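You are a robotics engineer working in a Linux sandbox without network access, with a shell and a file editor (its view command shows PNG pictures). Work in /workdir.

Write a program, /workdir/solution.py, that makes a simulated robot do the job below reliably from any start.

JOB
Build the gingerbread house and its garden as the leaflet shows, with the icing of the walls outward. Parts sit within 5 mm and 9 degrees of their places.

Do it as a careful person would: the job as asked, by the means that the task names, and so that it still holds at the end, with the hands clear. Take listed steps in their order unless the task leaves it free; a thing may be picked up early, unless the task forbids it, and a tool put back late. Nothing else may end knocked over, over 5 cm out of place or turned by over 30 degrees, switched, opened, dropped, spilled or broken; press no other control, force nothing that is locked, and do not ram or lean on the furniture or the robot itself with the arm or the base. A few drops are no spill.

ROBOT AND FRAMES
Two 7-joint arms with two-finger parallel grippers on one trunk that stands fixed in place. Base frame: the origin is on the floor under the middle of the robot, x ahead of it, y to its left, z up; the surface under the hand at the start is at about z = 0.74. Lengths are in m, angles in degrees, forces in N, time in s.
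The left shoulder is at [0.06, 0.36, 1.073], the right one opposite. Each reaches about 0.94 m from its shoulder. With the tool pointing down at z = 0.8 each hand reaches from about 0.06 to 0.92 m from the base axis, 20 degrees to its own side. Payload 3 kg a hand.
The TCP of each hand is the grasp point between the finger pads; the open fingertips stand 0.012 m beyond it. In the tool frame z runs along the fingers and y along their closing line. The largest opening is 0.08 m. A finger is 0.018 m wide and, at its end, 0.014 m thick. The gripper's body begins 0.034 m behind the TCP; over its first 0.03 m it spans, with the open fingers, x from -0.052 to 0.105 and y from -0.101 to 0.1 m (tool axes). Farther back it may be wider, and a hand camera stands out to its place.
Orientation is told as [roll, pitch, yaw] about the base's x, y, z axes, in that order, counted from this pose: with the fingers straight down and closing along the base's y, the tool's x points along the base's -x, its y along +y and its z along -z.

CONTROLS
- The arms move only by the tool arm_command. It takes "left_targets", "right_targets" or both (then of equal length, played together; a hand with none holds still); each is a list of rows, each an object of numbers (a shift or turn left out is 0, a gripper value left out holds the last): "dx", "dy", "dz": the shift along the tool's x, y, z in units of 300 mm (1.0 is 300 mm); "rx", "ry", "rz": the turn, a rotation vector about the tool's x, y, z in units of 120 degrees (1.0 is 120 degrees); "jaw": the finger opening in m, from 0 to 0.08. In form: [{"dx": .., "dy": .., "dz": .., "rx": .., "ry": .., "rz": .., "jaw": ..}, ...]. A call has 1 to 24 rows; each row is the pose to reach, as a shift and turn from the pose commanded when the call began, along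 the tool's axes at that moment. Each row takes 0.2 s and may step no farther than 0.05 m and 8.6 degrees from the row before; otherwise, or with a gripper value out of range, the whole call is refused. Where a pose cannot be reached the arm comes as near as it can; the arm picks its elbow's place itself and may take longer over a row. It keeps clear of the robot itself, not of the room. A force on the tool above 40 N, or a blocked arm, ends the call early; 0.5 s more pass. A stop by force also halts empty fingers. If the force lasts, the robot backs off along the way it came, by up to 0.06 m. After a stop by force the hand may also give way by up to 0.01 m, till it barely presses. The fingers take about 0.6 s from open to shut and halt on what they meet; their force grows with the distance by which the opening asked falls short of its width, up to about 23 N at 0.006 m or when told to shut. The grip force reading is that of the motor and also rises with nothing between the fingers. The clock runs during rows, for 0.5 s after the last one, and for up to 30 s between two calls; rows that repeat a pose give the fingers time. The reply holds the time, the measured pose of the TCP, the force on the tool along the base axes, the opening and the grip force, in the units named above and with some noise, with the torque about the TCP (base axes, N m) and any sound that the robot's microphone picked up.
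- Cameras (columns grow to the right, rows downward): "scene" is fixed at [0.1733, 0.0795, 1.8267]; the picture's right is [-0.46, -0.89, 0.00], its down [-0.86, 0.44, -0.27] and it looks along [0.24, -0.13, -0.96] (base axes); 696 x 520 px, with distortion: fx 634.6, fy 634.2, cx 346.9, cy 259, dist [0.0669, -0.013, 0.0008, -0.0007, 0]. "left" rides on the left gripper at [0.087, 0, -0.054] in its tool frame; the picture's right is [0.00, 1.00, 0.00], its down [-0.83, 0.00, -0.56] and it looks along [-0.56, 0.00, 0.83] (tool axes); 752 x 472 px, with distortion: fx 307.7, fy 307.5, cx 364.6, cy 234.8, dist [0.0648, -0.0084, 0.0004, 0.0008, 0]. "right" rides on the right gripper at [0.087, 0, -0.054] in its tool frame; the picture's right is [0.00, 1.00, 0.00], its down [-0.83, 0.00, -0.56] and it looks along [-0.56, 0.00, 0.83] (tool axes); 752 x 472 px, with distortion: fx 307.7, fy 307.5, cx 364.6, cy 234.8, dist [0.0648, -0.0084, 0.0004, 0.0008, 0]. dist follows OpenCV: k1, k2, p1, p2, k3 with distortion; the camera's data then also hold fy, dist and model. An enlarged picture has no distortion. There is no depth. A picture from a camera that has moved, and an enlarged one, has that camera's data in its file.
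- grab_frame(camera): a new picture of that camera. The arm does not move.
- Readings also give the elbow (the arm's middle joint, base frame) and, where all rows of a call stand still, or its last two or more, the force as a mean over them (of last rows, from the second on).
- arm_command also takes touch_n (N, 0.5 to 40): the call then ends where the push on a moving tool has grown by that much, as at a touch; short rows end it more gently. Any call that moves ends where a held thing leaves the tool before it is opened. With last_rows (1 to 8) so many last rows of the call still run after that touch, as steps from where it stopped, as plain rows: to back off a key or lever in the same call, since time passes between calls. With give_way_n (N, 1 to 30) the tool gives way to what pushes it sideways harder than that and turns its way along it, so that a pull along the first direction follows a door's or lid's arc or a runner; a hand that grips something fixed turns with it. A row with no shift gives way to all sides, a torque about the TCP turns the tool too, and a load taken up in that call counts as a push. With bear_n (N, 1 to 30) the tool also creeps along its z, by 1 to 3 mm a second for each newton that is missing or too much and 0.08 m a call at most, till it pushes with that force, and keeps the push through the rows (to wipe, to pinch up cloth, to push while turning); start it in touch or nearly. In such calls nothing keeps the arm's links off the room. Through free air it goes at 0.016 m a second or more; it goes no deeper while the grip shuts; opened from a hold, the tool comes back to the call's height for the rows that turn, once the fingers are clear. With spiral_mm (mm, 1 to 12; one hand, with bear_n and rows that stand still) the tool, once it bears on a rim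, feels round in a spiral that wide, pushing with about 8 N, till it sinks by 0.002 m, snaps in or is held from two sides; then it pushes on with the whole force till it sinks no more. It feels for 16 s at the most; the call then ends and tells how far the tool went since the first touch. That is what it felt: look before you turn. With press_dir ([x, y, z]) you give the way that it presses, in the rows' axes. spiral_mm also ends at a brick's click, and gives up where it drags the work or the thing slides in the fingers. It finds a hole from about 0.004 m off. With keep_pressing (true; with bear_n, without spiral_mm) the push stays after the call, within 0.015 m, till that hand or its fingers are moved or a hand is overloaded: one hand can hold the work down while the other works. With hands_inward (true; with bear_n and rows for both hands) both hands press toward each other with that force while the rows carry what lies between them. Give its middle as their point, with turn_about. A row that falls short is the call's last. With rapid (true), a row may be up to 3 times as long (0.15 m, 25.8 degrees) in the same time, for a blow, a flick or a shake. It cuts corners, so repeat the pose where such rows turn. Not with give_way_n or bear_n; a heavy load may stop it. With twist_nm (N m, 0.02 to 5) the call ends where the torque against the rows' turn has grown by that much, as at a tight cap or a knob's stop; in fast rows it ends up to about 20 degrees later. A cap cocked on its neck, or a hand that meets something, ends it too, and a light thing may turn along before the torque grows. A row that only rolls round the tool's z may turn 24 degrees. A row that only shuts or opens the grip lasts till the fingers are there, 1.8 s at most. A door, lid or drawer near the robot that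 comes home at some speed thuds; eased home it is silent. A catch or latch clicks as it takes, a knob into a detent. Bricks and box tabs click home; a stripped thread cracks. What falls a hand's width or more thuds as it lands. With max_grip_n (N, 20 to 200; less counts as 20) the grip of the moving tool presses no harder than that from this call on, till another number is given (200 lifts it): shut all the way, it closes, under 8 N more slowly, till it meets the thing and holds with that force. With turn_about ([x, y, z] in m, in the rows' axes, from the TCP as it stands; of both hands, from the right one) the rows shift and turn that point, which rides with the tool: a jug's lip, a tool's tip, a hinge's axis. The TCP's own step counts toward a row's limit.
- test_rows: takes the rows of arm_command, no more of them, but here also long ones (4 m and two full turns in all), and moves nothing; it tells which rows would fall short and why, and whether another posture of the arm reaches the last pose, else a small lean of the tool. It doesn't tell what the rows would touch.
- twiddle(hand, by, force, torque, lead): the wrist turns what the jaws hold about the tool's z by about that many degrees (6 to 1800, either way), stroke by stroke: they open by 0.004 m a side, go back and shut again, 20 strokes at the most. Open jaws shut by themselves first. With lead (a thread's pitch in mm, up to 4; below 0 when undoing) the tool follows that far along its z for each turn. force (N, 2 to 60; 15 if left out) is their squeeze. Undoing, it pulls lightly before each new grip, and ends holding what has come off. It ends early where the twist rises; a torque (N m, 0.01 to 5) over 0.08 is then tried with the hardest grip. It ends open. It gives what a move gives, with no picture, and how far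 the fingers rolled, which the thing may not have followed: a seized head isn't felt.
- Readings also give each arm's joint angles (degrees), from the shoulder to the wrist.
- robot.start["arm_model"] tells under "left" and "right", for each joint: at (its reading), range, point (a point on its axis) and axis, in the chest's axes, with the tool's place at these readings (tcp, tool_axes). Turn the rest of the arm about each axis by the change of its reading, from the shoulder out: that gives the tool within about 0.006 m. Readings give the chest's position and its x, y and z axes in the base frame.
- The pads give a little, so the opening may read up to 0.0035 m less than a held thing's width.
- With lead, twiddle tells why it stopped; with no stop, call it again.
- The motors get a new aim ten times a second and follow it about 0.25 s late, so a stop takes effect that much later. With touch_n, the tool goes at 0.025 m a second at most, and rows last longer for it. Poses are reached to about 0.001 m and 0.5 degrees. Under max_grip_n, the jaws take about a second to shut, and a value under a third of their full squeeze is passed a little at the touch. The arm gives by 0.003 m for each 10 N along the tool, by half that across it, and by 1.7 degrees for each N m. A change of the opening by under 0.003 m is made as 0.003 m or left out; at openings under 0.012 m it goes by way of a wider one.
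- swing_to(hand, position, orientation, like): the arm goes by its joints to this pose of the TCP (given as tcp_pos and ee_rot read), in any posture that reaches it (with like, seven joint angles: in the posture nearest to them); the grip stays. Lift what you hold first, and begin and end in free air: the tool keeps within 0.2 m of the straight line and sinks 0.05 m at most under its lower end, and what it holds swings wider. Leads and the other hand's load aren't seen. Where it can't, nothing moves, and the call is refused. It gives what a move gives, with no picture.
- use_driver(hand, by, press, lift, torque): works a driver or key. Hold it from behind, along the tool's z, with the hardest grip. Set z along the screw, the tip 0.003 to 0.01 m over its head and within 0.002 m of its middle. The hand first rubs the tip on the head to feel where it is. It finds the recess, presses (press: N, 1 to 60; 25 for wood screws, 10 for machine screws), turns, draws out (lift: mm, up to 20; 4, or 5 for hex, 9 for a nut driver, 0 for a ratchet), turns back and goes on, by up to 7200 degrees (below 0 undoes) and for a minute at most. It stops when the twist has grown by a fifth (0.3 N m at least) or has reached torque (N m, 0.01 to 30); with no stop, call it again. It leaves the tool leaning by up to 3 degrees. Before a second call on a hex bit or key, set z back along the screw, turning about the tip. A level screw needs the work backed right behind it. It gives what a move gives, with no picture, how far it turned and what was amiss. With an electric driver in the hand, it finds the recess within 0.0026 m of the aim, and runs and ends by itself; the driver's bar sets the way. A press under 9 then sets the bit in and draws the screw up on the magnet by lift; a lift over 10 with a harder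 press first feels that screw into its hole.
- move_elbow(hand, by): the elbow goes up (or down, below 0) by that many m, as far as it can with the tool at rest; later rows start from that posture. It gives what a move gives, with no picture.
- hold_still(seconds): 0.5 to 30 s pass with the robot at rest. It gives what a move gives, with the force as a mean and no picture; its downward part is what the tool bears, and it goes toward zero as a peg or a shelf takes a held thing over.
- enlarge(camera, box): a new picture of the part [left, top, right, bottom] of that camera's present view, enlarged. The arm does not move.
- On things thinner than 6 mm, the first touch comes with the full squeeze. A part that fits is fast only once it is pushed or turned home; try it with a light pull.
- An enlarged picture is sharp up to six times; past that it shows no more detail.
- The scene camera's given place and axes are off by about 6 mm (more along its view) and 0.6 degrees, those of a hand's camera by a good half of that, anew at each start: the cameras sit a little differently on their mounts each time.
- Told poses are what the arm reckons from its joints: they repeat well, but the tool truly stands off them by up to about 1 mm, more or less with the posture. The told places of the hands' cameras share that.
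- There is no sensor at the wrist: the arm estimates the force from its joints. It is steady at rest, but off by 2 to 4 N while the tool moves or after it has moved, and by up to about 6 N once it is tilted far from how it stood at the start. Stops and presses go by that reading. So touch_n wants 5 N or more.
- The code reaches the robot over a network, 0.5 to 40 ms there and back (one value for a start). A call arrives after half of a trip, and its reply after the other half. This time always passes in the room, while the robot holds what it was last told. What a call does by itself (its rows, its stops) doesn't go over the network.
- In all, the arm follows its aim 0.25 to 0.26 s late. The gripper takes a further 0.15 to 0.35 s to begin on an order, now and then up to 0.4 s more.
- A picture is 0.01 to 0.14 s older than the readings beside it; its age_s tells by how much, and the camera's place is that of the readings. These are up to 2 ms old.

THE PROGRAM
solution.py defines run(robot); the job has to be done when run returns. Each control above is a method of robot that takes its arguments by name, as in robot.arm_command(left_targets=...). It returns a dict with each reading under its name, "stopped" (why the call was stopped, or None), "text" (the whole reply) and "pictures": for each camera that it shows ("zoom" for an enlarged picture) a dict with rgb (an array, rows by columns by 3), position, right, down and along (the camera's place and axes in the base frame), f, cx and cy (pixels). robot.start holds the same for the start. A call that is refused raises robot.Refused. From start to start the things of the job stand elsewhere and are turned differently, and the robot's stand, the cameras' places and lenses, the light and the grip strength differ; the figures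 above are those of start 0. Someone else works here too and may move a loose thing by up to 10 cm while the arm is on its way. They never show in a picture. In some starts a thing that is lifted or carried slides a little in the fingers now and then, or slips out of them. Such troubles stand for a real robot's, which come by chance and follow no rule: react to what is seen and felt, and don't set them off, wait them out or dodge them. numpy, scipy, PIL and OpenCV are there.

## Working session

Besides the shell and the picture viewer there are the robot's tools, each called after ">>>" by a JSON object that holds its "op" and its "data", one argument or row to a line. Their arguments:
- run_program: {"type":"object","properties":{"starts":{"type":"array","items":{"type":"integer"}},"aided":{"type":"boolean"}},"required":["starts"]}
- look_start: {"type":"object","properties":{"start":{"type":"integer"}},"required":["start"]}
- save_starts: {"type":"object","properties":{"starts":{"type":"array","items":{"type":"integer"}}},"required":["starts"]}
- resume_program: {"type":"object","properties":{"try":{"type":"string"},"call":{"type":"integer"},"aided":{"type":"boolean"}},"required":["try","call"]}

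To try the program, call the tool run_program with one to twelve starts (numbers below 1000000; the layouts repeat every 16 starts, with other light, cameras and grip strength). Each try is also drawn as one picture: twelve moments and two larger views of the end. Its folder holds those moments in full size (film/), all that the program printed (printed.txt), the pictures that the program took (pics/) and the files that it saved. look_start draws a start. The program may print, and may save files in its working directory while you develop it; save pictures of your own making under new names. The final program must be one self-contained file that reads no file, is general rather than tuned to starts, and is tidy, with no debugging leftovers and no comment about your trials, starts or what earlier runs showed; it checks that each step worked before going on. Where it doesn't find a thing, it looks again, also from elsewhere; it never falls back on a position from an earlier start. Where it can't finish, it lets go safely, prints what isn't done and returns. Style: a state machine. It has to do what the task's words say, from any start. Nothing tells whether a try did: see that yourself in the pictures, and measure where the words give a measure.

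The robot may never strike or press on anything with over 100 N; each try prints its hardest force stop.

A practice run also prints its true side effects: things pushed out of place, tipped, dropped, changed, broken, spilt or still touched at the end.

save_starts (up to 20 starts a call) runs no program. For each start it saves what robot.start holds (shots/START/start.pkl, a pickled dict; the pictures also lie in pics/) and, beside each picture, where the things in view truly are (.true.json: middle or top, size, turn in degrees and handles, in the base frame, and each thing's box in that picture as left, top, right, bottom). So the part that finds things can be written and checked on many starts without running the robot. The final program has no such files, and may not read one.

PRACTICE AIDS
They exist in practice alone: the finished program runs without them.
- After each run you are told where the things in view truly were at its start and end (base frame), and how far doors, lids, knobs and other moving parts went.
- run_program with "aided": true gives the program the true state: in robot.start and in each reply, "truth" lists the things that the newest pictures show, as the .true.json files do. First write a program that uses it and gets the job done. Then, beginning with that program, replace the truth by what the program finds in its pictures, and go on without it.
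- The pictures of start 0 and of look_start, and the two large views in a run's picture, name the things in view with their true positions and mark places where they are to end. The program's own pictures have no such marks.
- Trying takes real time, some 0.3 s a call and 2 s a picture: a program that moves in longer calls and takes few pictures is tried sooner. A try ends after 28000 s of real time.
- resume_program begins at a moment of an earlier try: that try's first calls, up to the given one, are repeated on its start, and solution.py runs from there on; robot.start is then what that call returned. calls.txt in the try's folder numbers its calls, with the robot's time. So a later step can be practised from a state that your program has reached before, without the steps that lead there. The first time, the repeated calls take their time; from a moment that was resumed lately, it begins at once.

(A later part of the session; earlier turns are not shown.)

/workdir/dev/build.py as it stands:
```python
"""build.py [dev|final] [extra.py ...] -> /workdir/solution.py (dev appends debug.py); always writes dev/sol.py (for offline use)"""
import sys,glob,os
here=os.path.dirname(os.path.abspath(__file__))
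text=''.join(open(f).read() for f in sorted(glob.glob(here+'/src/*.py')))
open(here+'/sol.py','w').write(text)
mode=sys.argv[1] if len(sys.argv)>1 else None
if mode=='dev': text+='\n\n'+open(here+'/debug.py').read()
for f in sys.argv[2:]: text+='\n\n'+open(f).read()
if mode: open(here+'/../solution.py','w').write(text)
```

```bash
cd /workdir; sed -n 262,335p dev/src/65_world.py; cat dev/t96.py; cat dev/show.py
```

```text
    def views_of(self, points, scene, count, distances, slants, radius):
        """Views that show most of the points, from different sides."""
        views, middle = [], points.mean(0)

        def worth(camera):
            apart = min([angle(middle - camera.origin, middle - view.origin) for view in views], default=0)
            return 4 * camera.sees(points, scene, 8).mean() + 2 * ramp(apart, 0, 60)

        self.gather(views, count, middle, radius, distances, slants, worth)
        if len(views) < 2:
            raise Setback("a place cannot be looked at")
        return views

    def study(self, part):
        """Close views of a part from different sides."""
        return self.views_of(part.marks, self.scene(part), 2, (210, 270), (15, 35, 50), part.shape.radius + 25)

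    def examine(self, part, view, witness=None):
        """Two views, corrected by the base, that add most to what a given view tells about a part; and that view."""
        views, scene, point, told = [view] if view else [], self.scene(part) + self.leaflets, part.foot, {}

        def worth(camera):
            told.update({seen: seen.information(part, scene, point) for seen in views if seen not in told})
            known = np.diag([3.0, 3, 3, 6, 6, 6]) ** 2
            known = inverse(inverse(known) + sum(told.values()) + camera.information(part, scene, point))
            return -1.5 * np.log(np.diag(known) @ (1, 1, 0.4, 0.1, 0.1, 0.05 * (len(part.kind.spins) <= 2)))

        stations = ((300, 380, 460), (45, 57, 68)) if witness else ((230, 300), (20, 40, 58))
        self.gather(views, len(views) + 2, (part.centre + point) / 2, part.shape.radius + 45, *stations, worth, witness)
        for seen in views[bool(view):]:
            self.anchor(seen, point)
        return views[::-1]

    def anchor(self, view, point):
        """Corrects the view's pose by the base as it shows round a point, and returns the correction."""
        found = fit(self.base, [view], self.scene(self.base), (1, 1, 0.7, 0.03, 0.03, 0.15), (3, 2, 1.5), frame(point))
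        correction = self.base.pose @ inverse(found.pose)
        view.pose = correction @ view.pose
        return correction

    def follow(self, slab, views, least=1):
        """Follows a slab that was pushed a little, by more than least.  Returns whether the views show it there."""
        found = fit(slab, views, self.scene(slab), (5, 5, 0.7, 0.03, 0.03, 1.5), (10, 5, 2.5, 1.5))
        change, quality = offset(slab.pose, found.pose), found.quality if len(views) > 1 else found.last
        if quality > 0.4 and max(norm(change[:2]) / 2, abs(change[5]) / 0.8) > least:
            self.shift(slab, slab.pose @ frame((*change[:2], 0), rz=change[5]))
        return quality > 0.4

    def judge(self, part, views):
        """The fit of a part that should be built in."""
        scene = self.scene(part)
        if part.pegged:
            return fit_either(part, views, scene, (0.5, 0.5, 1, 1.5, 1.5, 3), (0.7, 0.7, 4, 6, 6, 10), 0.05, part.mouth)
        return fit_either(Body(part.shape, slid(part.kind, part.pose, views, scene)), views, scene,
                          (0.7, 0.7, 1, 0.8, 0.8, 1.2), (3, 3, 4, 5, 5, 6), 0.2 if part.shape.radius < 20 else 0.08)

    def in_place(self, pose, step, strict):
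        """Whether a part at the pose has done the step; strictly, with a margin for the errors of the eye."""
        place = self.base.pose @ step.goal
        shift, turn = difference(step.kind.shape, pose, place)
        head = norm(pose[:3, 3] - place[:3, 3]) if step.kind is LOLLY else 0
        return ((shift < 3.8 and turn < 6 and head < 4.8 if strict else shift < 5 and turn < 9)
                and (len(step.kind.spins) > 1 or pose[:3, 1] @ place[:3, 1] > 0))


class Strategy:
    """Decides by which arm and grip a part is moved, and where it is laid down in between if one grip will not do."""

    def __init__(self, world):
        self.world = world

    def goal(self, step):
        base = self.world.base
        return Target(base.pose @ shifted(step.goal, (step.aside, 0, 0)), base, step.kind.depth, step.kind.drops, step)
from show import *
import json
d,R=load('067_start142')
for n,p,s in R['parts']:
    if 'roof' in n: print(n,py(p),s)
d5='/workdir/runs/055_start142'
calls=[l.split() for l in open(d5+'/calls.txt') if l[0].isdigit()]
ns=[int(l[0]) for l in calls if l[3] in('grab_frame','enlarge')]
fs=sorted((g for g in glob.glob(d5+'/pics/*.png') if '/000_' not in g),key=lambda g:int(os.path.basename(g).split('_')[0]))
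for c in (342,346): print(fs[ns.index(c)])
"""show.py RUN idx idx ... : overlays of recorded fits -> pics/a.png ; 'f' prefix = full picture"""
from off import *
import glob,sol
def load(run):
    d=glob.glob(f'/workdir/runs/*{run}')[-1]; return d,pickle.load(open(d+'/rec.pkl','rb'))
def unpack(L): return [Body(getattr(sol,n),p) for n,p in L]
def views(d,r):
    out=[]
    for v in r['views']:
        calls=[l.split() for l in open(d+'/calls.txt') if l[0].isdigit()]
        k=[int(l[0]) for l in calls if l[3] in('grab_frame','enlarge')].index(v['n'])
        f=sorted((g for g in glob.glob(d+'/pics/*.png') if '/000_' not in g),key=lambda g:int(os.path.basename(g).split('_')[0]))[k]
        p=dict(rgb=cv2.imread(f)[...,::-1],f=v['focus'][0],fy=v['focus'][1],cx=v['middle'][0]+.5,cy=v['middle'][1]+.5,dist=v['lens'])
        out.append(View(p,v['pose'],unpack(v['hands']),v['gain'])); out[-1].n=v['n']
    return out
if __name__=='__main__':
    ims=[];full=False
    for a in sys.argv[1:]:
        if 'start' in a: d,R=load(a); continue
        full=a[0]=='f'; k=int(a.lstrip('f')); r=R['rec'][k]; sh=getattr(sol,r['name']); b=Body(sh.squashed(*r['sq']) if r.get('sq') else sh,r['pose']); sc=unpack(r['scene'])
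        for v in views(d,r):
            im=draw(v,[b]+sc,[b]+sc) if full else draw(v,[b],sc,crop=b,size=380)
            ims.append(label(im,f"#{k} {r['who']} {r['name']} v{v.n} q{r['q']:.2f}"))
    grid(ims,2 if full else min(4,len(ims)))
```

```bash
cd /workdir; cat dev/src/30_vision.py; cat dev/debug.py
```

```text
# --------------------------------------------------------------------------------------- vision

def likeness(rgb, white=None):
    """How much each pixel looks like each of the seven colours, from 0 to 1.

    Unless it is told how bright white is, white is judged against the rest of its row.
    """
    hue, sat, val = np.moveaxis(cv2.cvtColor(rgb / np.float32(255), cv2.COLOR_RGB2HSV), -1, 0)
    dull = 0.33 if white else np.clip(0.75 * sat.max(-1, keepdims=True), 0.33, 0.45)
    white = white or np.maximum(rgb.min(-1).max(-1, keepdims=True), 110)
    hue = (hue + 60) % 360 - 60
    lit = ramp(val, 0.04, 0.1)
    pale = rgb.min(-1) / white
    past_red = ramp(hue - np.minimum(5 + 14 * val, 12), -2.5, 2.5)
    past_ginger = ramp(hue - 15 * sat - 12 * val, 7.5, 13)
    past_wood = ramp(hue + 30 * sat, 56, 62) * ramp(hue + 15 * sat, 42, 47)
    past_yellow = ramp(hue, 65, 85)
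    return np.stack([past_red * (1 - past_ginger) * ramp(sat, 0.3, 0.5) * lit,
                     past_ginger * (1 - past_wood) * ramp(sat, 0.2, 0.32) * ramp(val, 0.08, 0.2),
                     (1 - past_red) * ramp(hue, -25, -15) * ramp(sat, 0.22, 0.42) * ramp(val, 0.08, 0.18),
                     past_yellow * ramp(hue, 185, 165) * ramp(sat, 0.15, 0.3) * lit,
                     past_wood * (1 - past_yellow) * ramp(sat, 0.25, 0.4) * ramp(val, 0.09, 0.17),
                     ramp(pale, 0.42, 0.68) * ramp(sat, dull, dull - 0.13),
                     ramp(pale, 0.62, 0.36)], -1).astype(np.float32)


def channels(colour):
    """The seven flags of a colour, or of each of several."""
    return (np.asarray(colour)[..., None] >> np.arange(7) & 1).astype(np.float32)


def in_glare(body, colour, behind):
    """The colours, with that of wood added to ginger on a body that faces the light, unless wood lies behind."""
    faces_up = abs(body.pose[2, np.argmin(np.ptp(body.shape.corners, axis=0))]) > 0.6
    return colour | WOOD * (faces_up & (colour == GINGER) & (behind != WOOD))


def cast(origin, rays, bodies):
    """For each ray: how far it gets, which of the bodies it meets (-1 for none) and the colour there."""
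    reach, which, colour = np.full(len(rays), np.inf), np.full(len(rays), -1), np.zeros(len(rays), int)
    for index, body in enumerate(bodies):
        near = np.flatnonzero(norm(np.cross(rays, body.centre - origin)) < body.shape.radius)
        if not near.size:
            continue
        start, ways = moved(inverse(body.pose), origin), rays[near] @ body.pose[:3, :3]
        for planes, paint in zip(body.shape.planes, body.shape.colours):
            enter, leave = crossing(planes, start, ways)
            hit = (enter < leave) & (enter > 10) & (enter < reach[near])
            reach[near[hit]], which[near[hit]], colour[near[hit]] = enter[hit], index, paint
    return reach, which, colour


def crossing(planes, starts, ways):
    """Where lines enter and leave a convex piece."""
    slope = ways @ planes[:, :3].T + 1e-9
    reach = -(starts @ planes[:, :3].T + planes[:, 3]) / slope
    return np.where(slope < 0, reach, -np.inf).max(-1), np.where(slope > 0, reach, np.inf).min(-1)


Edges = namedtuple("Edges", "point seen normal pixel expected")


class Camera:
    """A camera at a pose, with the lens told in one of its pictures and the hands that may stand in its view."""

    def __init__(self, picture, pose, hands):
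        self.pose, self.hands = pose, hands
        self.focus = np.array([picture["f"], picture.get("fy", picture["f"])])
        self.middle = np.array([picture["cx"], picture["cy"]]) - 0.5
        self.lens = np.array(picture.get("dist", np.zeros(5)))[:4]
        self.size = np.array(picture["rgb"].shape[1::-1])

    @property
    def origin(self):
        return self.pose[:3, 3]

    def project(self, points):
        """The pixels of points, and whether they lie in the picture."""
        local = moved(inverse(self.pose), points).astype(np.float32)
        depth = np.maximum(local[..., 2], 1)
        x, y = np.clip(local[..., 0] / depth, -1.6, 1.6), np.clip(local[..., 1] / depth, -1.6, 1.6)
        k1, k2, p1, p2 = self.lens.astype(np.float32)
        rr = x * x + y * y
        swell = 1 + rr * (k1 + k2 * rr)
        u = (x * swell + 2 * p1 * x * y + p2 * (rr + 2 * x * x)) * self.focus[0] + self.middle[0]
        v = (y * swell + 2 * p2 * x * y + p1 * (rr + 2 * y * y)) * self.focus[1] + self.middle[1]
        inside = (u > 0) & (v > 0) & (u < self.size[0] - 1) & (v < self.size[1] - 1) & (local[..., 2] > 10)
        return np.stack([u, v], -1).astype(np.float32), inside

    def sees(self, points, scene, margin=2.0):
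        """Whether each point lies in the picture with nothing before it."""
        reach = cast(self.origin, unit(points - self.origin), scene + self.hands)[0]
        return self.project(points)[1] & (reach > norm(points - self.origin) - margin)

    def outline(self, body, scene):
        """The samples of the body's rim that stand out against what lies behind them."""
        rim, turn = body.shape.rim, body.pose[:3, :3]
        facing = np.einsum("sfk,sk->sf", rim.faces, moved(inverse(body.pose), self.origin) - rim.point) > 0
        index = np.flatnonzero(facing[:, 0] != facing[:, 1])
        points, tangents = moved(body.pose, rim.point[index]), rim.tangent[index] @ turn.T
        normals = unit(np.cross(tangents, points - self.origin))
        normals *= np.sign((normals * (rim.outward[index] @ turn.T)).sum(1))[:, None]
        depth = norm(points - self.origin)
        aside = np.maximum(0.8, 1.5 * depth / self.focus[0])[:, None] * normals
        reach, which, behind = (values.reshape(2, -1) for values in cast(
            self.origin, unit(np.vstack([points - aside, points + aside]) - self.origin), [body] + scene + self.hands))
        colour = rim.colour[index] & ~behind[1]
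        good = ((which[0] == 0) & (reach[1] > depth - 4) & (colour > 0) & self.project(points)[1]
                & (np.abs((tangents * unit(points - self.origin)).sum(1)) < 0.94))
        weight, colour = np.where(colour == rim.colour[index], 1, 0.5), in_glare(body, colour, behind[1])
        return index[good], points[good], tangents[good], normals[good], colour[good], weight[good]

    def information(self, body, scene, point):
        """What a picture would tell about the body's shift and turn at a point, as the inverse of a covariance."""
        index, points, _, normals, _, weight = self.outline(body, scene)
        slopes = np.c_[normals, np.radians(np.cross(points - point, normals))]
        return slopes.T * weight @ slopes * min(0.3, 20 / max(len(index), 1)) / 0.5 ** 2


class View(Camera):
    """A camera with its picture."""

    def __init__(self, picture, pose, hands, gain):
        super().__init__(picture, pose, hands)
        self.rgb = cv2.GaussianBlur(picture["rgb"].astype(np.float32), (0, 0), 0.6) * np.float32(gain)
        self.maps = {}

    def sample(self, image, points):
        """The image at a two-dimensional array of points, and whether each lies in it."""
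        pixels, inside = self.project(points)
        return cv2.remap(image, pixels, None, cv2.INTER_LINEAR), inside

    def tint(self, points):
        """The colour cast at points that should be white."""
        rgb, inside = self.sample(self.rgb, points[None])
        white = np.median(rgb[inside], 0)
        return white / white.mean()

    def cover(self, bodies, colour=-1):
        """The pixels that the bodies, or their pieces of one colour, take up."""
        mask = np.zeros(self.rgb.shape[:2], np.uint8)
        for body in bodies:
            for corners in itertools.compress(body.shape.pieces, body.shape.colours & colour):
                pixels, inside = self.project(moved(body.pose, np.linspace(corners, corners.mean(0), 3).reshape(-1, 3)))
                if inside.any():
                    cv2.fillConvexPoly(mask, cv2.convexHull(np.int32(pixels + 0.5)), 1)
        return cv2.dilate(mask, np.ones((5, 5))) > 0

    def map(self, colour):
        """A picture of 1 where the colour is, -1 where it is not and 0 where the robot hides the view."""
        if colour not in self.maps:
            ours = np.minimum(likeness(self.rgb, 200.0) @ channels(colour), 1)
            self.maps[colour] = np.float32((2 * ours - 1) * ~self.cover(self.hands))
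        return self.maps[colour]

    def edges(self, body, scene, reach):
        """Looks across the body's outline, as far as reach, for the steps where its colour ends."""
        index, points, tangents, normals, colour, weight = self.outline(body, scene)
        if len(index) < 4:
            return None
        pixel = np.median(norm(points - self.origin)) / self.focus[0]
        step = max(0.7 * pixel, reach / 12)
        across = np.arange(-int(reach / step) - 6, int(reach / step) + 7) * step
        rgb, inside = self.sample(self.rgb, points[:, None] + across[:, None] * normals[:, None])
        ours = np.minimum((likeness(rgb) * channels(colour)[:, None]).sum(-1), 1)
        ours = ndimage.grey_closing(ours, size=(1, int(3 / step) | 1))
        drop = ndimage.correlate1d(ours, np.array([1, 1, 1, 0, -1, -1, -1]) / 3)[:, 5:-5]
        rows = np.arange(len(index))[:, None]
        best = np.argmax(drop * (1 - 0.35 * (across[5:-5] / (reach + step)) ** 2), 1)[:, None]
        window = rgb[rows, best + np.arange(11)]
        change = unit(window[:, 1:4].mean(1) - window[:, 7:10].mean(1))
        slope = np.einsum("stk,sk->st", window[:, :-2] - window[:, 2:], change)
        peak = 2 + np.argmax(slope[:, 2:7], 1)[:, None]
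        before, at, after = slope[rows, peak + (-1, 0, 1)].T
        fine = np.clip(0.5 * (before - after) / np.minimum(before - 2 * at + after, -1e-3), -1, 1)
        shift = across[(best + peak + 1)[:, 0]] + fine * step
        found = (drop[rows, best][:, 0] > 0.3) & inside[rows, best + 5][:, 0]
        seen = (points + shift[:, None] * normals)[found]
        return Edges(body.shape.rim.point[index[found]], seen, unit(np.cross(tangents[found], seen - self.origin)),
                     pixel, weight.sum())

    def fill(self, body, scene):
        """The share of the body's visible area that has its colour, and the share of the body that is visible.

        In glare, yellow looks like wood too; so does ginger, which is allowed for unless wood lies behind.
        """
        points = moved(body.pose, body.shape.core)
        rays = unit(points - self.origin)
        _, which, colour = cast(self.origin, rays, [body] + scene + self.hands)
        trays = [other for other in scene if other.shape.colours[0] == WOOD]
        colour |= WOOD * ((colour == YELLOW) | (colour == GINGER) & (cast(self.origin, rays, trays)[1] < 0))
        rgb, inside = self.sample(self.rgb, points[None])
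        shown = inside[0] & (which == 0)
        ours = np.minimum((likeness(rgb, 170.0)[0] * channels(colour)).sum(-1), 1)
        return ours[shown].sum() / max(shown.sum(), 1), shown.mean()

    def streaks(self, lines, scene):
        """For each row of points: how much it runs along something white and thin that stands out a little."""
        pixels = self.focus[0] / norm(lines.mean((0, 1)) - self.origin)
        disc = cv2.getStructuringElement(cv2.MORPH_ELLIPSE, (int(7 * pixels) | 1,) * 2)
        grey = np.log(self.rgb.mean(-1) + 20)
        fine = cv2.morphologyEx(grey, cv2.MORPH_CLOSE, disc) - cv2.morphologyEx(grey, cv2.MORPH_OPEN, disc)
        strength = np.sqrt(np.clip(self.sample(cv2.blur(fine, (int(2 * pixels) | 1,) * 2), lines)[0], 0, 0.2))
        shown = self.sees(lines.reshape(-1, 3), scene).reshape(strength.shape)
        return (strength * shown * (2 + self.sample(self.map(WHITE), lines)[0])).mean(1)

    def icing(self, wall, scene):
        """Evidence that the -y face of a wall is the iced one; below zero where it is seen to be plain."""
        points = moved(wall.pose, WALL_FACE)
        squarely = ramp(angle(self.origin - wall.centre, -wall.pose[:3, 1]), 78, 60)
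        blue = self.sample(self.rgb, points[None])[0][0, self.sees(points, scene), 2]
        return squarely * (blue.size and ((blue > 1.8 * np.median(blue) + 6).sum() - 0.025 * blue.size))


Fit = namedtuple("Fit", "pose quality last support covariance")
FREE = (10, 10, 10, 20, 20, 20)
SLIDING = (10, 10, 0.01, 0.02, 0.02, 5)


def fit(body, views, scene, spread=FREE, reaches=(5, 3, 2, 1.5), axes=None):
    """Moves the body's outline onto the edges in the views.

    spread is how far it may shift along and turn about the given axes (else its own).  The result's quality,
    from 0 to 1, tells how well all views agree with it, and last the same for the last view alone.
    """
    axes = shifted(body.pose, body.centre - body.pose[:3, 3]) if axes is None else axes
    start, count = inverse(axes) @ body.pose, len(views)
    prior = np.r_[spread, np.repeat([0.7] * (count - 1) + [0.15], 3)] ** -2.0
    state, information = np.zeros(6 + 3 * count), np.diag(prior)

    def as_seen(k):
        return Body(body.shape, axes @ shifted(twist(state[:6]), state[6 + 3 * k:9 + 3 * k]) @ start)

    def misses(k, edges):
        points = moved(as_seen(k).pose, edges.point)
        return points, ((points - edges.seen) * edges.normal).sum(1)

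    found = {}
    for reach in reaches:
        found = {k: edges for k, view in enumerate(views) if (edges := view.edges(as_seen(k), scene, reach))}
        for tolerance in np.array([0.6, 0.35, 0.2, 0.2]) * reach:
            information, pull = np.diag(prior), -prior * state
            for k, edges in found.items():
                points, miss = misses(k, edges)
                normals = edges.normal @ axes[:3, :3]
                slopes = np.zeros((len(miss), len(state)))
                slopes[:, :3] = slopes[:, 6 + 3 * k:9 + 3 * k] = normals
                slopes[:, 3:6] = np.radians(np.cross(moved(inverse(axes), points) - state[:3], normals))
                weight = 1 / (1 + (miss / max(tolerance, 0.6 * edges.pixel)) ** 2) ** 1.5
                weight *= min(1, 60 / edges.expected) / (0.15 + 0.4 * edges.pixel) ** 2
                information += slopes.T * weight @ slopes
                pull -= slopes.T * weight @ miss
            state += np.linalg.solve(information, pull)
    scores = np.zeros((count, 3))
    for k, edges in found.items():
        support = ramp(np.abs(misses(k, edges)[1]) / (0.3 + 0.7 * edges.pixel), 2, 1).sum()
        fill, shown = views[k].fill(as_seen(k), scene)
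        scores[k] = *np.multiply((min(support / edges.expected, 1), support), ramp(fill, 0.1, 0.75)), shown
    quality = scores[:, 0] @ scores[:, 2] / max(scores[:, 2].sum(), 0.25)
    return Fit(axes @ twist(state[:6]) @ start, quality, scores[-1, 0], scores[:, 1].sum(), inverse(information)[:6, :6])


def fit_either(body, views, scene, tight, loose, margin, axes=None):
    """The fit within the tight spread, unless one within the loose spread is better by the margin."""
    near = fit(body, views, scene, tight, (2.5, 1.5), axes)
    far = fit(body, views, scene, loose, (8, 5, 3, 2, 1.5), axes)
    return far if far.quality > near.quality + margin else near


def plan_view(views, colour, xs, ys, z):
    """What the views show of a colour on a level, as an array over (y, x) from -1 to 1; 0 where none sees it."""
    points = np.stack(np.broadcast_arrays(xs[None, :], ys[:, None], z), -1)
    values = np.array([view.sample(view.map(colour), points)[0] for view in views])
    return np.float32(values.sum(0) / np.maximum((values != 0).sum(0), 1))


def match_template(views, colour, z, template, area, step, yaws, count=1):
    """The best places and turns, as (score, pose), of a template on a level: a function of x and y to weights."""
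    xs, ys = np.arange(*area[0], step), np.arange(*area[1], step)
    top = plan_view(views, colour, xs, ys, z)
    x, y = np.meshgrid(*[np.arange(-int(230 / step), int(230 / step) + 1) * step] * 2)
    best, turn = np.full(top.shape, -1, np.float32), np.zeros(top.shape)
    for yaw in yaws:
        cos, sin = np.cos(np.radians(yaw)), np.sin(np.radians(yaw))
        weights = np.float32(template(cos * x + sin * y, cos * y - sin * x))
        score = cv2.filter2D(top, -1, weights / np.abs(weights).sum(), borderType=cv2.BORDER_CONSTANT)
        turn[score > best] = yaw
        best = np.maximum(best, score)
    peaks = []
    for _ in range(count):
        row, column = np.unravel_index(np.argmax(best), best.shape)
        peaks.append((best[row, column], frame((xs[column], ys[row], z), rz=turn[row, column])))
        best[np.hypot(xs - xs[column], ys[:, None] - ys[row]) < 200] = -1
    return peaks


def slab_template(shape):
    """Weights for the top of a slab: for its face, against a band round it and against its holes."""
    def weights(x, y):
        beyond = np.maximum(np.abs(x) - shape.corners[:, 0].max(), np.abs(y) - shape.corners[:, 1].max())
        result = np.select([beyond < -20, beyond < 0, beyond < 16], [0.25, 1.0, -1.0])
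        for hole in shape.holes:
            (x0, y0, _), (x1, y1, _) = hole.min(0), hole.max(0)
            result[(x > x0) & (x < x1) & (y > y0) & (y < y1)] = -4
        return result
    return weights


def leaflet_template(x, y):
    """Weights for the foot of a leaflet that leans toward +y."""
    return np.select([(np.abs(x) < 205) & (y > 0) & (y < 30), (np.abs(x) < 228) & (y > -22) & (y < 8)], [1.0, -1.0])


def calibrate(shots, base):
    """The errors of the cameras' mounts, the offsets of the arms and the pose of the base.

    Each shot is (arm number, pose of the camera as told, fit of the base in its picture).
    """
    jitter = np.diag([0.35, 0.35, 0.35, 0.06, 0.06, 0.06]) ** 2
    whiten = [np.linalg.cholesky(np.linalg.inv(2 * found.covariance + jitter)).T for _, _, found in shots]
    spread = np.array([4, 4, 5, 0.6, 0.6, 0.6] * 2 + [1.0] * 6 + [50, 50, 1.0, 20])

    def unpack(x):
        return twist(x[:12].reshape(2, 6)), x[12:18].reshape(2, 3), base @ frame(x[18:21], rz=x[21])

    def errors(x):
        mounts, shifts, pose = unpack(x)
        misses = [weight @ offset(found.pose, told @ inverse(shifted(told @ mounts[arm], shifts[arm])) @ pose)
                  for (arm, told, found), weight in zip(shots, whiten)]
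        return np.concatenate(misses + [x / spread])

    return unpack(least_squares(errors, np.zeros(22), loss="soft_l1", f_scale=2.0).x)
# ---- development only
import pickle, time, traceback, sys, warnings
warnings.filterwarnings('ignore',message='Gimbal')
_LOG=open('log.txt','w',buffering=1); _REC=[]; _VIEWS={}; _N=[0]; _JOB=[None]; _TRUTH=[[]]; _STATE=['']
_NAMES={id(v):k for k,v in list(globals().items()) if isinstance(v,Shape)}
np.set_printoptions(precision=1,suppress=True,linewidth=200)
def _py(T): return np.r_[T[:3,3],Rotation.from_matrix(T[:3,:3]).as_euler('xyz',degrees=True)]
def _log(*a): print(*a,file=_LOG)
def _idx(j): return -1 if j is None or j.step is None else [s is j.step for s in STEPS].index(True)
def _pack(bs): return [(_NAMES[id(b.shape)],b.pose.copy()) for b in bs]
_sq=Shape.squashed; _KEEP=[]
def _squashed(self,axis,ratio):
    n=_sq(self,axis,ratio); _NAMES[id(n)]=_NAMES[id(self)]; _KEEP.append(n); n.sq=(axis.copy(),ratio); return n
Shape.squashed=_squashed
_call=Rig.call
def _rcall(self,control,**kw):
    _N[0]+=1
    try: r=_call(self,control,**kw)
    except Setback as e:
        _N[0]-=1; _log('   REFUSED',_N[0],str(e)[:100],{k:np.round(v,3).tolist() if k!='hand' else v for k,v in kw.items() if 'targets' not in k},[a.joints.tolist() for a in self.arms]); raise
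    if r.get('truth'): _TRUTH[0]=r['truth']
    if r.get('stopped'): _log('   STOP',_N[0],control,r['stopped'][:200].replace('stopped in row','row'),[np.round(r[h+'_wrist_force'],1) for h in('left','right')])
    snd=[l for l in r.get('text','').split('\n') if 'sound' in l.lower() or 'heard' in l.lower()]
    if snd: _log('   SOUND',_N[0],snd)
    return r
Rig.call=_rcall
_look=Arm.look
def _alook(self,*a,**k):
    v=_look(self,*a,**k); v.n=_N[0]; v.arm=self; v.truth=_TRUTH[0]; return v
Arm.look=_alook
_fit=fit
def fit(body,views,scene,*a,**k):
    f=_fit(body,views,scene,*a,**k); who=sys._getframe(1).f_code.co_name
    if who=='refine': _RF.append(f); return f
    if who=='fit_either': who=sys._getframe(2).f_code.co_name
    if who=='<genexpr>': who='rival'
    if who!='fits' and not (who=='rival' and f.quality<.5): _note(who,body,views,scene,f)
    return f
def _note(who,body,views,scene,f):
    nm=_NAMES[id(body.shape)]; c=moved(f.pose,body.shape.centre)
    _REC.append(dict(who=who,step=_idx(_JOB[0]),state=_STATE[0],name=nm,sq=getattr(body.shape,'sq',None),start=body.pose.copy(),pose=f.pose,q=f.quality,scene=_pack(scene),
        views=[dict(n=v.n,pose=v.pose.copy(),focus=v.focus,middle=v.middle,lens=v.lens,hands=_pack(v.hands),gain=v.arm.gain) for v in views]))
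    P=moved(f.pose,body.shape.corners); mid=(P.min(0)+P.max(0))/2
    tr=[(np.array(t['centre'])*1000-mid,t.get('tilt')) for t in views[-1].truth if 'centre' in t and norm(np.array(t['centre'])*1000-mid)<9 and who!='anchor'][:1]
    _log(f'   #{len(_REC)-1} {who} {nm} v{[v.n for v in views]} q={f.quality:.2f}/{f.last:.2f} s{f.support:.0f} d={offset(body.pose,f.pose)}',*(['T',*tr[0]] if tr else []))
_refine=refine; _RF=[]
def refine(kind,pose,views,scene,floor,again=True):
    _RF.clear(); f=_refine(kind,pose,views,scene,floor,again); _note('refine',Body(kind.shape,pose),views,scene,f)
    _log('      at',_py(f.pose),'rivals',[(round(float(g.quality),2),round(float(angle(g.pose[:3,2],f.pose[:3,2])))) for g in sorted(_RF,key=lambda g:-g.quality) if angle(g.pose[:3,2],f.pose[:3,2])>30][:2]); return f
_pry=World.pry
def _wpry(self,part):
    _log('   NOTE pry',part.kind.name,part.trace.round()); _pry(self,part); _log('   pried',part.pose is not None)
World.pry=_wpry
_face=World.face
def _wface(self,part,views):
    p=part.pose; _face(self,part,views)
    if part.pose is not p: _log('   NOTE FLIPPED',part.kind.name)
World.face=_wface
def _wrap(name):
    m=getattr(Job,name)
    def w(self):
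        _JOB[0]=self; _STATE[0]=name; t=time.process_time(); n=_N[0]
        if name!='next': _log(f'{_idx(self)} {name.upper()} call {n} clock {self.world.rig.readings["clock"]:.0f}')
        try: r=m(self)
        except Setback as e:
            _log('   SETBACK',e); raise
        except Exception:
            _log('   NOTE CRASH',traceback.format_exc()); raise
        finally:
            if time.process_time()-t>3: _log(f'   cpu {time.process_time()-t:.1f}')
        if name=='plan' and r is State.PICK:
            p=self.route; _log(f'   {self.part.kind.name} {p.arm.name} cost {p.cost:.1f} w {p.hold.width} hold {_py(p.hold.tool@DOWN)} gap {p.pick.gap} tool {_py(p.pick.tool@DOWN)}')
            if not any(p.hold is h for h in self.part.kind.holds) or p.pick.way[:2].any() or p.relay: _log(f'   NOTE {"chance "*(not any(p.hold is h for h in self.part.kind.holds))}{"lean "*bool(p.pick.way[:2].any())}{"relay"*bool(p.relay)}')
            if not p.target.step: _log(f'   NOTE detour({self.part.kind.name}{" in hole" if p.target.slab else ""})')
        if name=='pick' and r in(State.CARRY,State.HAND_OVER): _log(f'   opening {self.arm.opening:.1f} squeeze {self.arm.squeeze:.0f} width {self.route.hold.width}')
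        if name=='carry': _log(f'   cost {self.stance.cost:.1f} gap {self.stance.gap} drop {self.stance.drop} height {self.height} tool {_py(self.stance.tool@DOWN)}')
        if name=='verify': _log('   placed',np.round(difference(self.part.shape,self.part.pose,self.world.base.pose@self.step.goal),1),'short',round(self.short,1))
        if name=='measure': _log('   held',offset(inverse(self.route.hold.tool),self.arm.held))
        if name=='next' and _idx(self)>=_STOP: return State.PARK
        if r is State.PARK and name!='inspect' and self.step is not None and _SKIP and not (self.arm and self.arm.load):
            _log('   NOTE SKIPPED'); _SKIPS.append(1); self.candidates()[0].step=self.step; self.inspections=9
            for k in {0:(4,5,6),1:(4,5,6),4:(5,6),5:(6,)}.get(_idx(self),()):
                if any(s is STEPS[k] for s in self.steps_left()): [p for p in self.world.unbuilt() if p.kind is STEPS[k].kind][0].step=STEPS[k]
            if len(_SKIPS)<4: return State.NEXT
        return r
    setattr(Job,name,w)
_STOP=99; _SKIP=True; _SKIPS=[]; Job.PATIENCE=9
for _s in State:
    if _s is not State.DONE: _wrap(_s.name.lower())
_print=print
def print(*a,**k):
    if k: _print(*a,**k)
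    elif 'longer' in str(a[0]): _log('   NOTE',*a)
def run(robot):
    try: Job(robot).run()
    except Exception:
        _log(traceback.format_exc()); _print(traceback.format_exc()[-600:])
    finally:
        j=_JOB[0]; _log('END calls',_N[0],'cpu',round(time.process_time()))
        pickle.dump(dict(rec=_REC,parts=[(p.kind.name,p.pose,p.step is not None) for p in j.world.parts],slabs=_pack([s for s in j.world.slabs if s.pose is not None]),leaflets=_pack(j.world.leaflets),
            arms=[(a.mount,a.shift,a.gain) for a in j.world.arms],start=dict(robot.start),homes=[p.slab is not None for p in j.world.parts]),open('rec.pkl','wb'))

_drag=Strategy.drag
def _sdrag(self,part,*without):
    d=_drag(self,part,*without)
    if d and sys._getframe(1).f_code.co_name=='drag': _log(f'   NOTE {"drag" if d.push[2] else "push"}({part.kind.name} {d.shift[:2].round()} cost {d.stance.cost:.1f} way {d.stance.way[:2]} tool {_py(d.stance.tool@DOWN)})')
    return d
Strategy.drag=_sdrag
```

```bash
cd /workdir; cat dev/src/20_shapes.py
```

```text
# --------------------------------------------------------------------------------------- shapes

GINGER, WOOD, RED, GREEN, YELLOW, WHITE, DARK = (1 << bit for bit in range(7))
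STRIPED = RED | WHITE

Rim = namedtuple("Rim", "point tangent outward faces colour")


class Shape:
    """A solid made of convex pieces, each a cloud of corners with a colour, and of dark holes in its top.

    It looks the same after each of spins equal turns about its z.
    """

    def __init__(self, pieces, holes=(), spins=1, spacing=2.5, rim_above=-np.inf):
        self.pieces = [np.asarray(corners, float) for corners, _ in pieces]
        self.colours = np.array([colour for _, colour in pieces])
        self.corners = np.vstack(self.pieces)
        self.centre = (self.corners.min(0) + self.corners.max(0)) / 2
        self.radius = norm(self.corners - self.centre).max()
        self.holes = holes
        self.spins = np.array([frame(rz=360 * k / spins) for k in range(spins)])
        self.hulls = [ConvexHull(corners) for corners in self.pieces]
        self.planes = [np.unique(hull.equations.round(5), axis=0) for hull in self.hulls]
        samples = [sample for hull, colour in zip(self.hulls, self.colours)
                   for sample in self._edges(hull, colour, spacing) if sample[0][2] > rim_above]
        samples += [sample for hole in holes for sample in self._hole(hole)]
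        self.rim = Rim(*(np.array(column) for column in zip(*samples)))
        self.core, self.core_colour = self._core()

    @staticmethod
    def _edges(hull, colour, spacing):
        for face, (corners, neighbours) in enumerate(zip(hull.simplices, hull.neighbors)):
            for opposite, other in enumerate(neighbours):
                normals = hull.equations[[face, other], :3]
                if other > face and normals[0] @ normals[1] < 0.9999:
                    a, b = hull.points[np.delete(corners, opposite)]
                    for point in along(a, b, spacing):
                        yield point, unit(b - a), normals.sum(0), normals, colour

    @staticmethod
    def _hole(outline):
        for a, b in zip(outline, np.roll(outline, -1, 0)):
            outward = np.cross(unit(b - a), UP)
            for point in along(a, b, 3.0):
                yield point, unit(b - a), outward, (UP - 1.5 * outward, -UP), DARK

    def _core(self):
        """Points spread through the solid, with their colours."""
        random = np.random.default_rng(0)
        share = np.array([hull.area for hull in self.hulls])
        points, colours = [], []
        for corners, planes, colour, count in zip(self.pieces, self.planes, self.colours, 80 * share / share.sum()):
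            cloud = random.uniform(corners.min(0), corners.max(0), (2000, 3))
            cloud = cloud[(cloud @ planes[:, :3].T + planes[:, 3]).max(1) < -1.0]
            gap = norm(cloud - cloud.mean(0))
            for _ in range(max(int(count), 6)):
                points.append(cloud[np.argmax(gap)])
                colours.append(colour)
                gap = np.minimum(gap, norm(cloud - points[-1]))
        return np.array(points), np.array(colours)

    def squashed(self, axis, ratio):
        """The shape as it is when pressed to a share of its width along an axis."""
        return Shape([(corners + (ratio - 1) * np.outer((corners - self.centre) @ axis, axis), colour)
                      for corners, colour in zip(self.pieces, self.colours)], spins=len(self.spins))

    @cached_property
    def skin(self):
        """The corners, and points along the edges and over the faces."""
        faces = [along(start, end, 5.0) for hull in self.hulls for a, b, c in hull.points[hull.simplices]
                 for start, end in zip(np.linspace(a, b, 24), np.linspace(a, c, 24))]
        return np.vstack([thinned(self.corners, 2.0), thinned(self.rim.point, 3.5), thinned(np.vstack(faces), 8.0)])


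class Body:
    """A shape at a pose."""

    def __init__(self, shape, pose=None):
        self.shape, self.pose = shape, pose

    @property
    def centre(self):
        return moved(self.pose, self.shape.centre)


def difference(shape, pose, other):
    """How far the shape's middle is shifted between two poses, and the least angle by which it is turned."""
    shift = norm(moved(pose, shape.centre) - moved(other, shape.centre))
    if len(shape.spins) > 2:
        turn = angle(pose[:3, 2], other[:3, 2])
        return shift, min(turn, 180 - turn) if shape is STICK else turn
    return shift, min(norm(offset(pose @ spin, other)[3:]) for spin in shape.spins)


def along(a, b, spacing):
    count = max(1, int(round(norm(b - a) / spacing)))
    return a + (np.arange(count)[:, None] + 0.5) / count * (b - a)


def thinned(points, spacing):
    return points[np.unique(np.round(points / spacing), axis=0, return_index=True)[1]]


def box(xs, ys, zs):
    return np.array(list(itertools.product(xs, ys, zs)), float)


def turned(profile, sides=20):
    """The corners of a solid of revolution about z, from (radius, height) pairs."""
    turns = np.arange(sides) * 2 * np.pi / sides
    return np.array([(r * np.cos(a), r * np.sin(a), z) for r, z in profile for a in turns])


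def rod(a, b, radius):
    axis = unit(np.subtract(b, a))
    side = unit(np.cross(axis, (0.0, 1.0, 0.0)))
    ring = turned([(radius, 0)], 12) @ np.array([side, np.cross(axis, side), axis])
    return np.vstack([ring + a, ring + b])


def slab(half_x, half_y, radius, bottom, top=0.0):
    ring = turned([(radius, bottom), (radius, top)], 16) @ frame(rz=11.25)[:3, :3]
    return ring + np.sign(ring) * (half_x - radius, half_y - radius, 0)


def biscuit(middles, sides=(), tab=None):
    """A plate in the xz plane, from the right halves of its middle pieces and from its pieces on the right."""
    outlines = [[(sign * x, z) for x, z in half for sign in (1, -1)] for half in middles]
    outlines += [[(sign * x, z) for x, z in side] for side in sides for sign in (1, -1)]
    pieces = [[(x, y, z) for x, z in outline for y in (-4, 4)] for outline in outlines]
    if tab:
        pieces.append(np.vstack([box((-tab, tab), (-4, 4), (0, -11)), box((3 - tab, tab - 3), (-1.5, 1.5), (-14,))]))
    return Shape([(corners, GINGER) for corners in pieces], spins=2)


def slot(x, y, half_x, half_y):
    return np.array([(x + i * half_x, y + j * half_y, -1.3) for i, j in ((1, 1), (-1, 1), (-1, -1), (1, -1))])


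def bore(x, y, radius):
    return turned([(radius, -1.3)], 16 if radius > 4 else 10) + (x, y, 0)


def cane():
    bend = [(12 - 12 * np.cos(a), 0, 46 + 12 * np.sin(a)) for a in np.linspace(0, np.pi, 7)]
    spine = np.array([(0, 0, -14)] + bend + [(24, 0, 39.5)], float)
    return Shape([(rod(a - unit(b - a) * (a[2] > 0), b, 4.9), STRIPED) for a, b in zip(spine, spine[1:])])


GABLE = biscuit([[(46, 0), (46, 63.3), (2.2, 94)]],
                [[(46, 38), (58.5, 45.5), (56, 56.3), (46, 63.3)],
                 [(58.5, 45.5), (66.5, 57.5), (61, 61.5), (56, 56.3)]], tab=30)
WALL = biscuit([[(41, 0), (41, 60)]], tab=24)
FENCE = biscuit([[(38, 0), (38, 24)]], [[(x - 9.5, 24), (x + 9.5, 24), (x, 32)] for x in (9.5, 28.5)], tab=22)
LOWER_TREE = biscuit([[(31, 0), (31, 2), (17, 22)], [(25.5, 22), (20, 31)]],
                     [[(4.6, 31), (20, 31), (12, 44), (4.6, 44)], [(4.6, 44), (19.5, 44), (7.3, 64), (4.6, 64)]], tab=14)
UPPER_TREE = biscuit([[(20, 31), (12, 44)], [(19.5, 44), (0.3, 76)]],
                     [[(4.6, 0), (31, 0), (31, 2), (17, 22), (4.6, 22)], [(4.6, 22), (25.5, 22), (20, 31), (4.6, 31)]])
ROOF = Shape([(turned([(10, 7), (10, 19.5), (8, 22)]), RED), (box((-33, 33), (-62, 62), (0, 7)), GINGER)],
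             spins=2)
STICK = Shape([(turned([(7, -60), (7, 60)]), STRIPED)], spins=24)
CANE = cane()
LOLLIPOP = Shape([(moved(frame(rx=90), turned([(13, -5), (15, -3), (15, 3), (13, 5)], 28)), YELLOW),
                  (turned([(1.2, -58), (2.2, -56.8), (2.2, -14)], 10), WHITE)], spins=2)
GUMDROP_PROFILE = [(8.5, 0), (9, 1), (8.6, 14), (7.8, 17.5), (6.2, 20)]
RED_GUMDROP = Shape([(turned(GUMDROP_PROFILE), RED)], spins=24)
GREEN_GUMDROP = Shape([(turned(GUMDROP_PROFILE), GREEN)], spins=24)

WALL_FACE = box(np.arange(-34, 35, 1.5), (-4.1,), np.arange(6, 55, 1.5))

BASE_HOLES = ([slot(0, y, 30.5, 4.25) for y in (-16, 76)] + [bore(-116, -38, 2.8)]
              + [hole for side in (-1, 1) for hole in (
                  slot(42 * side, 30, 4.25, 24.5), slot(108 * side, 44, 14.5, 4.25), slot(98 * side, -90, 22.5, 4.25),
                  bore(21 * side, -52, 9.7), bore(21 * side, -90, 9.7), bore(62 * side, -52, 5.1))])
BASE_HEIGHT, TRAY_HEIGHT = 20.0, 18.0
BASE = Shape([(slab(146.8, 106.8, 15, -BASE_HEIGHT), WHITE), (slab(150, 110, 15, -BASE_HEIGHT, -15), WHITE)],
             BASE_HOLES, spacing=8, rim_above=-0.1)
RACK = Shape([(slab(110, 145, 8, -TRAY_HEIGHT), WOOD)], spacing=6)
BOARD = Shape([(slab(110, 145, 8, -TRAY_HEIGHT), WOOD)]
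              + [(box((x - 4, x + 4), (y - 2.5, y + 2.5), (0, 8)), 0) for x in (-45, 45) for y in (-27.5, -8.5)],
              spacing=6)
LEAFLET = Shape([([(x, y, z) for x in (-230, 230) for y, z in ((0, 0), (120, 275), (150, 275), (260, 0))], WHITE)],
                spacing=50)
NEIGHBOURS = Shape([(box((-700, -160), (-250, 400), (-TRAY_HEIGHT, 60)), 0)], spacing=200)

FINGER = Shape([(box((-9, 9), (0, 14.5), (-7, 12)), DARK),
                (np.vstack([box((-9, 9), (2, 15), (-7,)), box((-10.5, 10.5), (2, 26), (-25, -34))]), WHITE)])
PALM = Shape([(np.vstack([box((-19, 19), (-101, 101), (-34,)), box((-31, 31), (-101, 101), (-100, -110))]), WHITE),
              (box((-52, -20), (-16, 16), (-46, -82)), DARK),
              ([(x, y, -h) for x, h in ((76, 62), (97, 49), (111, 69), (91, 83)) for y in (-14, 14)], DARK),
              ([(x, y, -h) for x, h in ((25, 88), (25, 102), (80, 66), (90, 80)) for y in (-10, 10)], DARK),
              (turned([(46, -105), (46, -160)], 12), WHITE)], spacing=4)
```

```bash
cd /workdir/dev; python build.py >/dev/null; grep -n "ROOF" ../runs/067_start142/log.txt | head -30; python show.py 067_start142 42
```

```text
40:   #38 judge ROOF v[53, 57, 60] q=0.00/0.00 s0 d=[ 0.  -0.   0.3 -0.  -0.1  0. ]
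41:   #39 judge ROOF v[53, 57, 60] q=0.01/0.01 s1 d=[-1.2 -1.7  1.6 -9.4  4.6  0.6]
42:   #40 judge ROOF v[53, 57, 60] q=0.00/0.00 s0 d=[ 0.1 -0.  -0.1  0.  -0.   0.3]
43:   #41 judge ROOF v[53, 57, 60] q=0.00/0.00 s0 d=[ 2.2 -4.8  0.9 -1.7 -0.8  0.2]
44:   #42 refine ROOF v[53, 57, 60] q=0.85/0.92 s476 d=[ 0.  -0.  -0.2 -0.3  0.7 -0.1]
46:   #43 judge ROOF v[53, 57, 60] q=0.00/0.00 s0 d=[ 0.  -0.   0.3 -0.  -0.1  0. ]
47:   #44 judge ROOF v[53, 57, 60] q=0.01/0.01 s1 d=[-1.2 -1.7  1.6 -9.4  4.6  0.6]
48:   #45 judge ROOF v[53, 57, 60] q=0.00/0.00 s0 d=[ 0.1 -0.  -0.1  0.  -0.   0.3]
49:   #46 judge ROOF v[53, 57, 60] q=0.00/0.00 s0 d=[ 2.2 -4.8  0.9 -1.7 -0.8  0.2]
50:   #47 refine ROOF v[53, 57, 60] q=0.95/0.94 s289 d=[ 0.  0.  0. -0.  0. -0.]
319:   #205 refine ROOF v[262, 266] q=0.99/0.99 s359 d=[-0.6  0.8  0.6 -0.1 -0.1 -0.1]
324:   #206 approach ROOF v[270] q=0.99/0.99 s186 d=[-0.1 -0.1 -0.1 -0.1 -0.3  0. ]
331:   #209 has_turned ROOF v[279] q=0.99/0.99 s123 d=[-0.1 -0.1 -0.  -0.1 -0.4 -0. ]
332:   #210 rival ROOF v[279] q=0.99/0.99 s124 d=[-6.6 -0.1  1.  -0.1 16.5  0. ]
333:   #211 rival ROOF v[279] q=0.98/0.98 s123 d=[  6.3  -0.1   0.9  -0.1 -17.4  -0. ]
339:   #214 judge ROOF v[286] q=0.95/0.95 s134 d=[ 0.4  0.2  0.1 -0.1 -0.7 -0.1]
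340:   #215 judge ROOF v[286] q=0.95/0.95 s134 d=[ 0.4  0.2  0.1 -0.1 -0.7 -0.2]
```

View /workdir/pics/a.png

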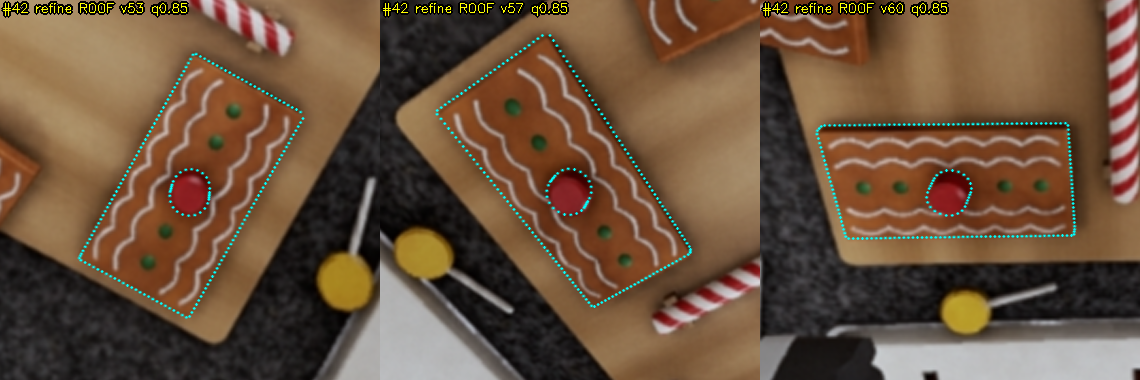

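```bash
cd /workdir/dev; sed -n 44,52p ../runs/067_start142/log.txt; python t96.py; python show.py 067_start142 47 f47
```

```text
   #42 refine ROOF v[53, 57, 60] q=0.85/0.92 s476 d=[ 0.  -0.  -0.2 -0.3  0.7 -0.1]
      at [ 492.  -368.3  757.8    0.1   -0.2   90.9] rivals []
   #43 judge ROOF v[53, 57, 60] q=0.00/0.00 s0 d=[ 0.  -0.   0.3 -0.  -0.1  0. ]
   #44 judge ROOF v[53, 57, 60] q=0.01/0.01 s1 d=[-1.2 -1.7  1.6 -9.4  4.6  0.6]
   #45 judge ROOF v[53, 57, 60] q=0.00/0.00 s0 d=[ 0.1 -0.  -0.1  0.  -0.   0.3]
   #46 judge ROOF v[53, 57, 60] q=0.00/0.00 s0 d=[ 2.2 -4.8  0.9 -1.7 -0.8  0.2]
   #47 refine ROOF v[53, 57, 60] q=0.95/0.94 s289 d=[ 0.  0.  0. -0.  0. -0.]
      at [ 576.3 -480.7  763.6 -165.8    1.8   83.5] rivals []
   #48 slid STICK v[53, 57, 60] q=0.00/0.00 s0 d=[ 0.3 -0.2 -1.7 -1.4 -0.6 -0. ]
roof panel [506.96 -72.07 834.55  -0.15  34.32  91.41] True
roof panel [ 576.32 -480.72  763.59 -165.81    1.77   83.49] False
/workdir/runs/055_start142/pics/383_zoom.png
/workdir/runs/055_start142/pics/387_zoom.png
```

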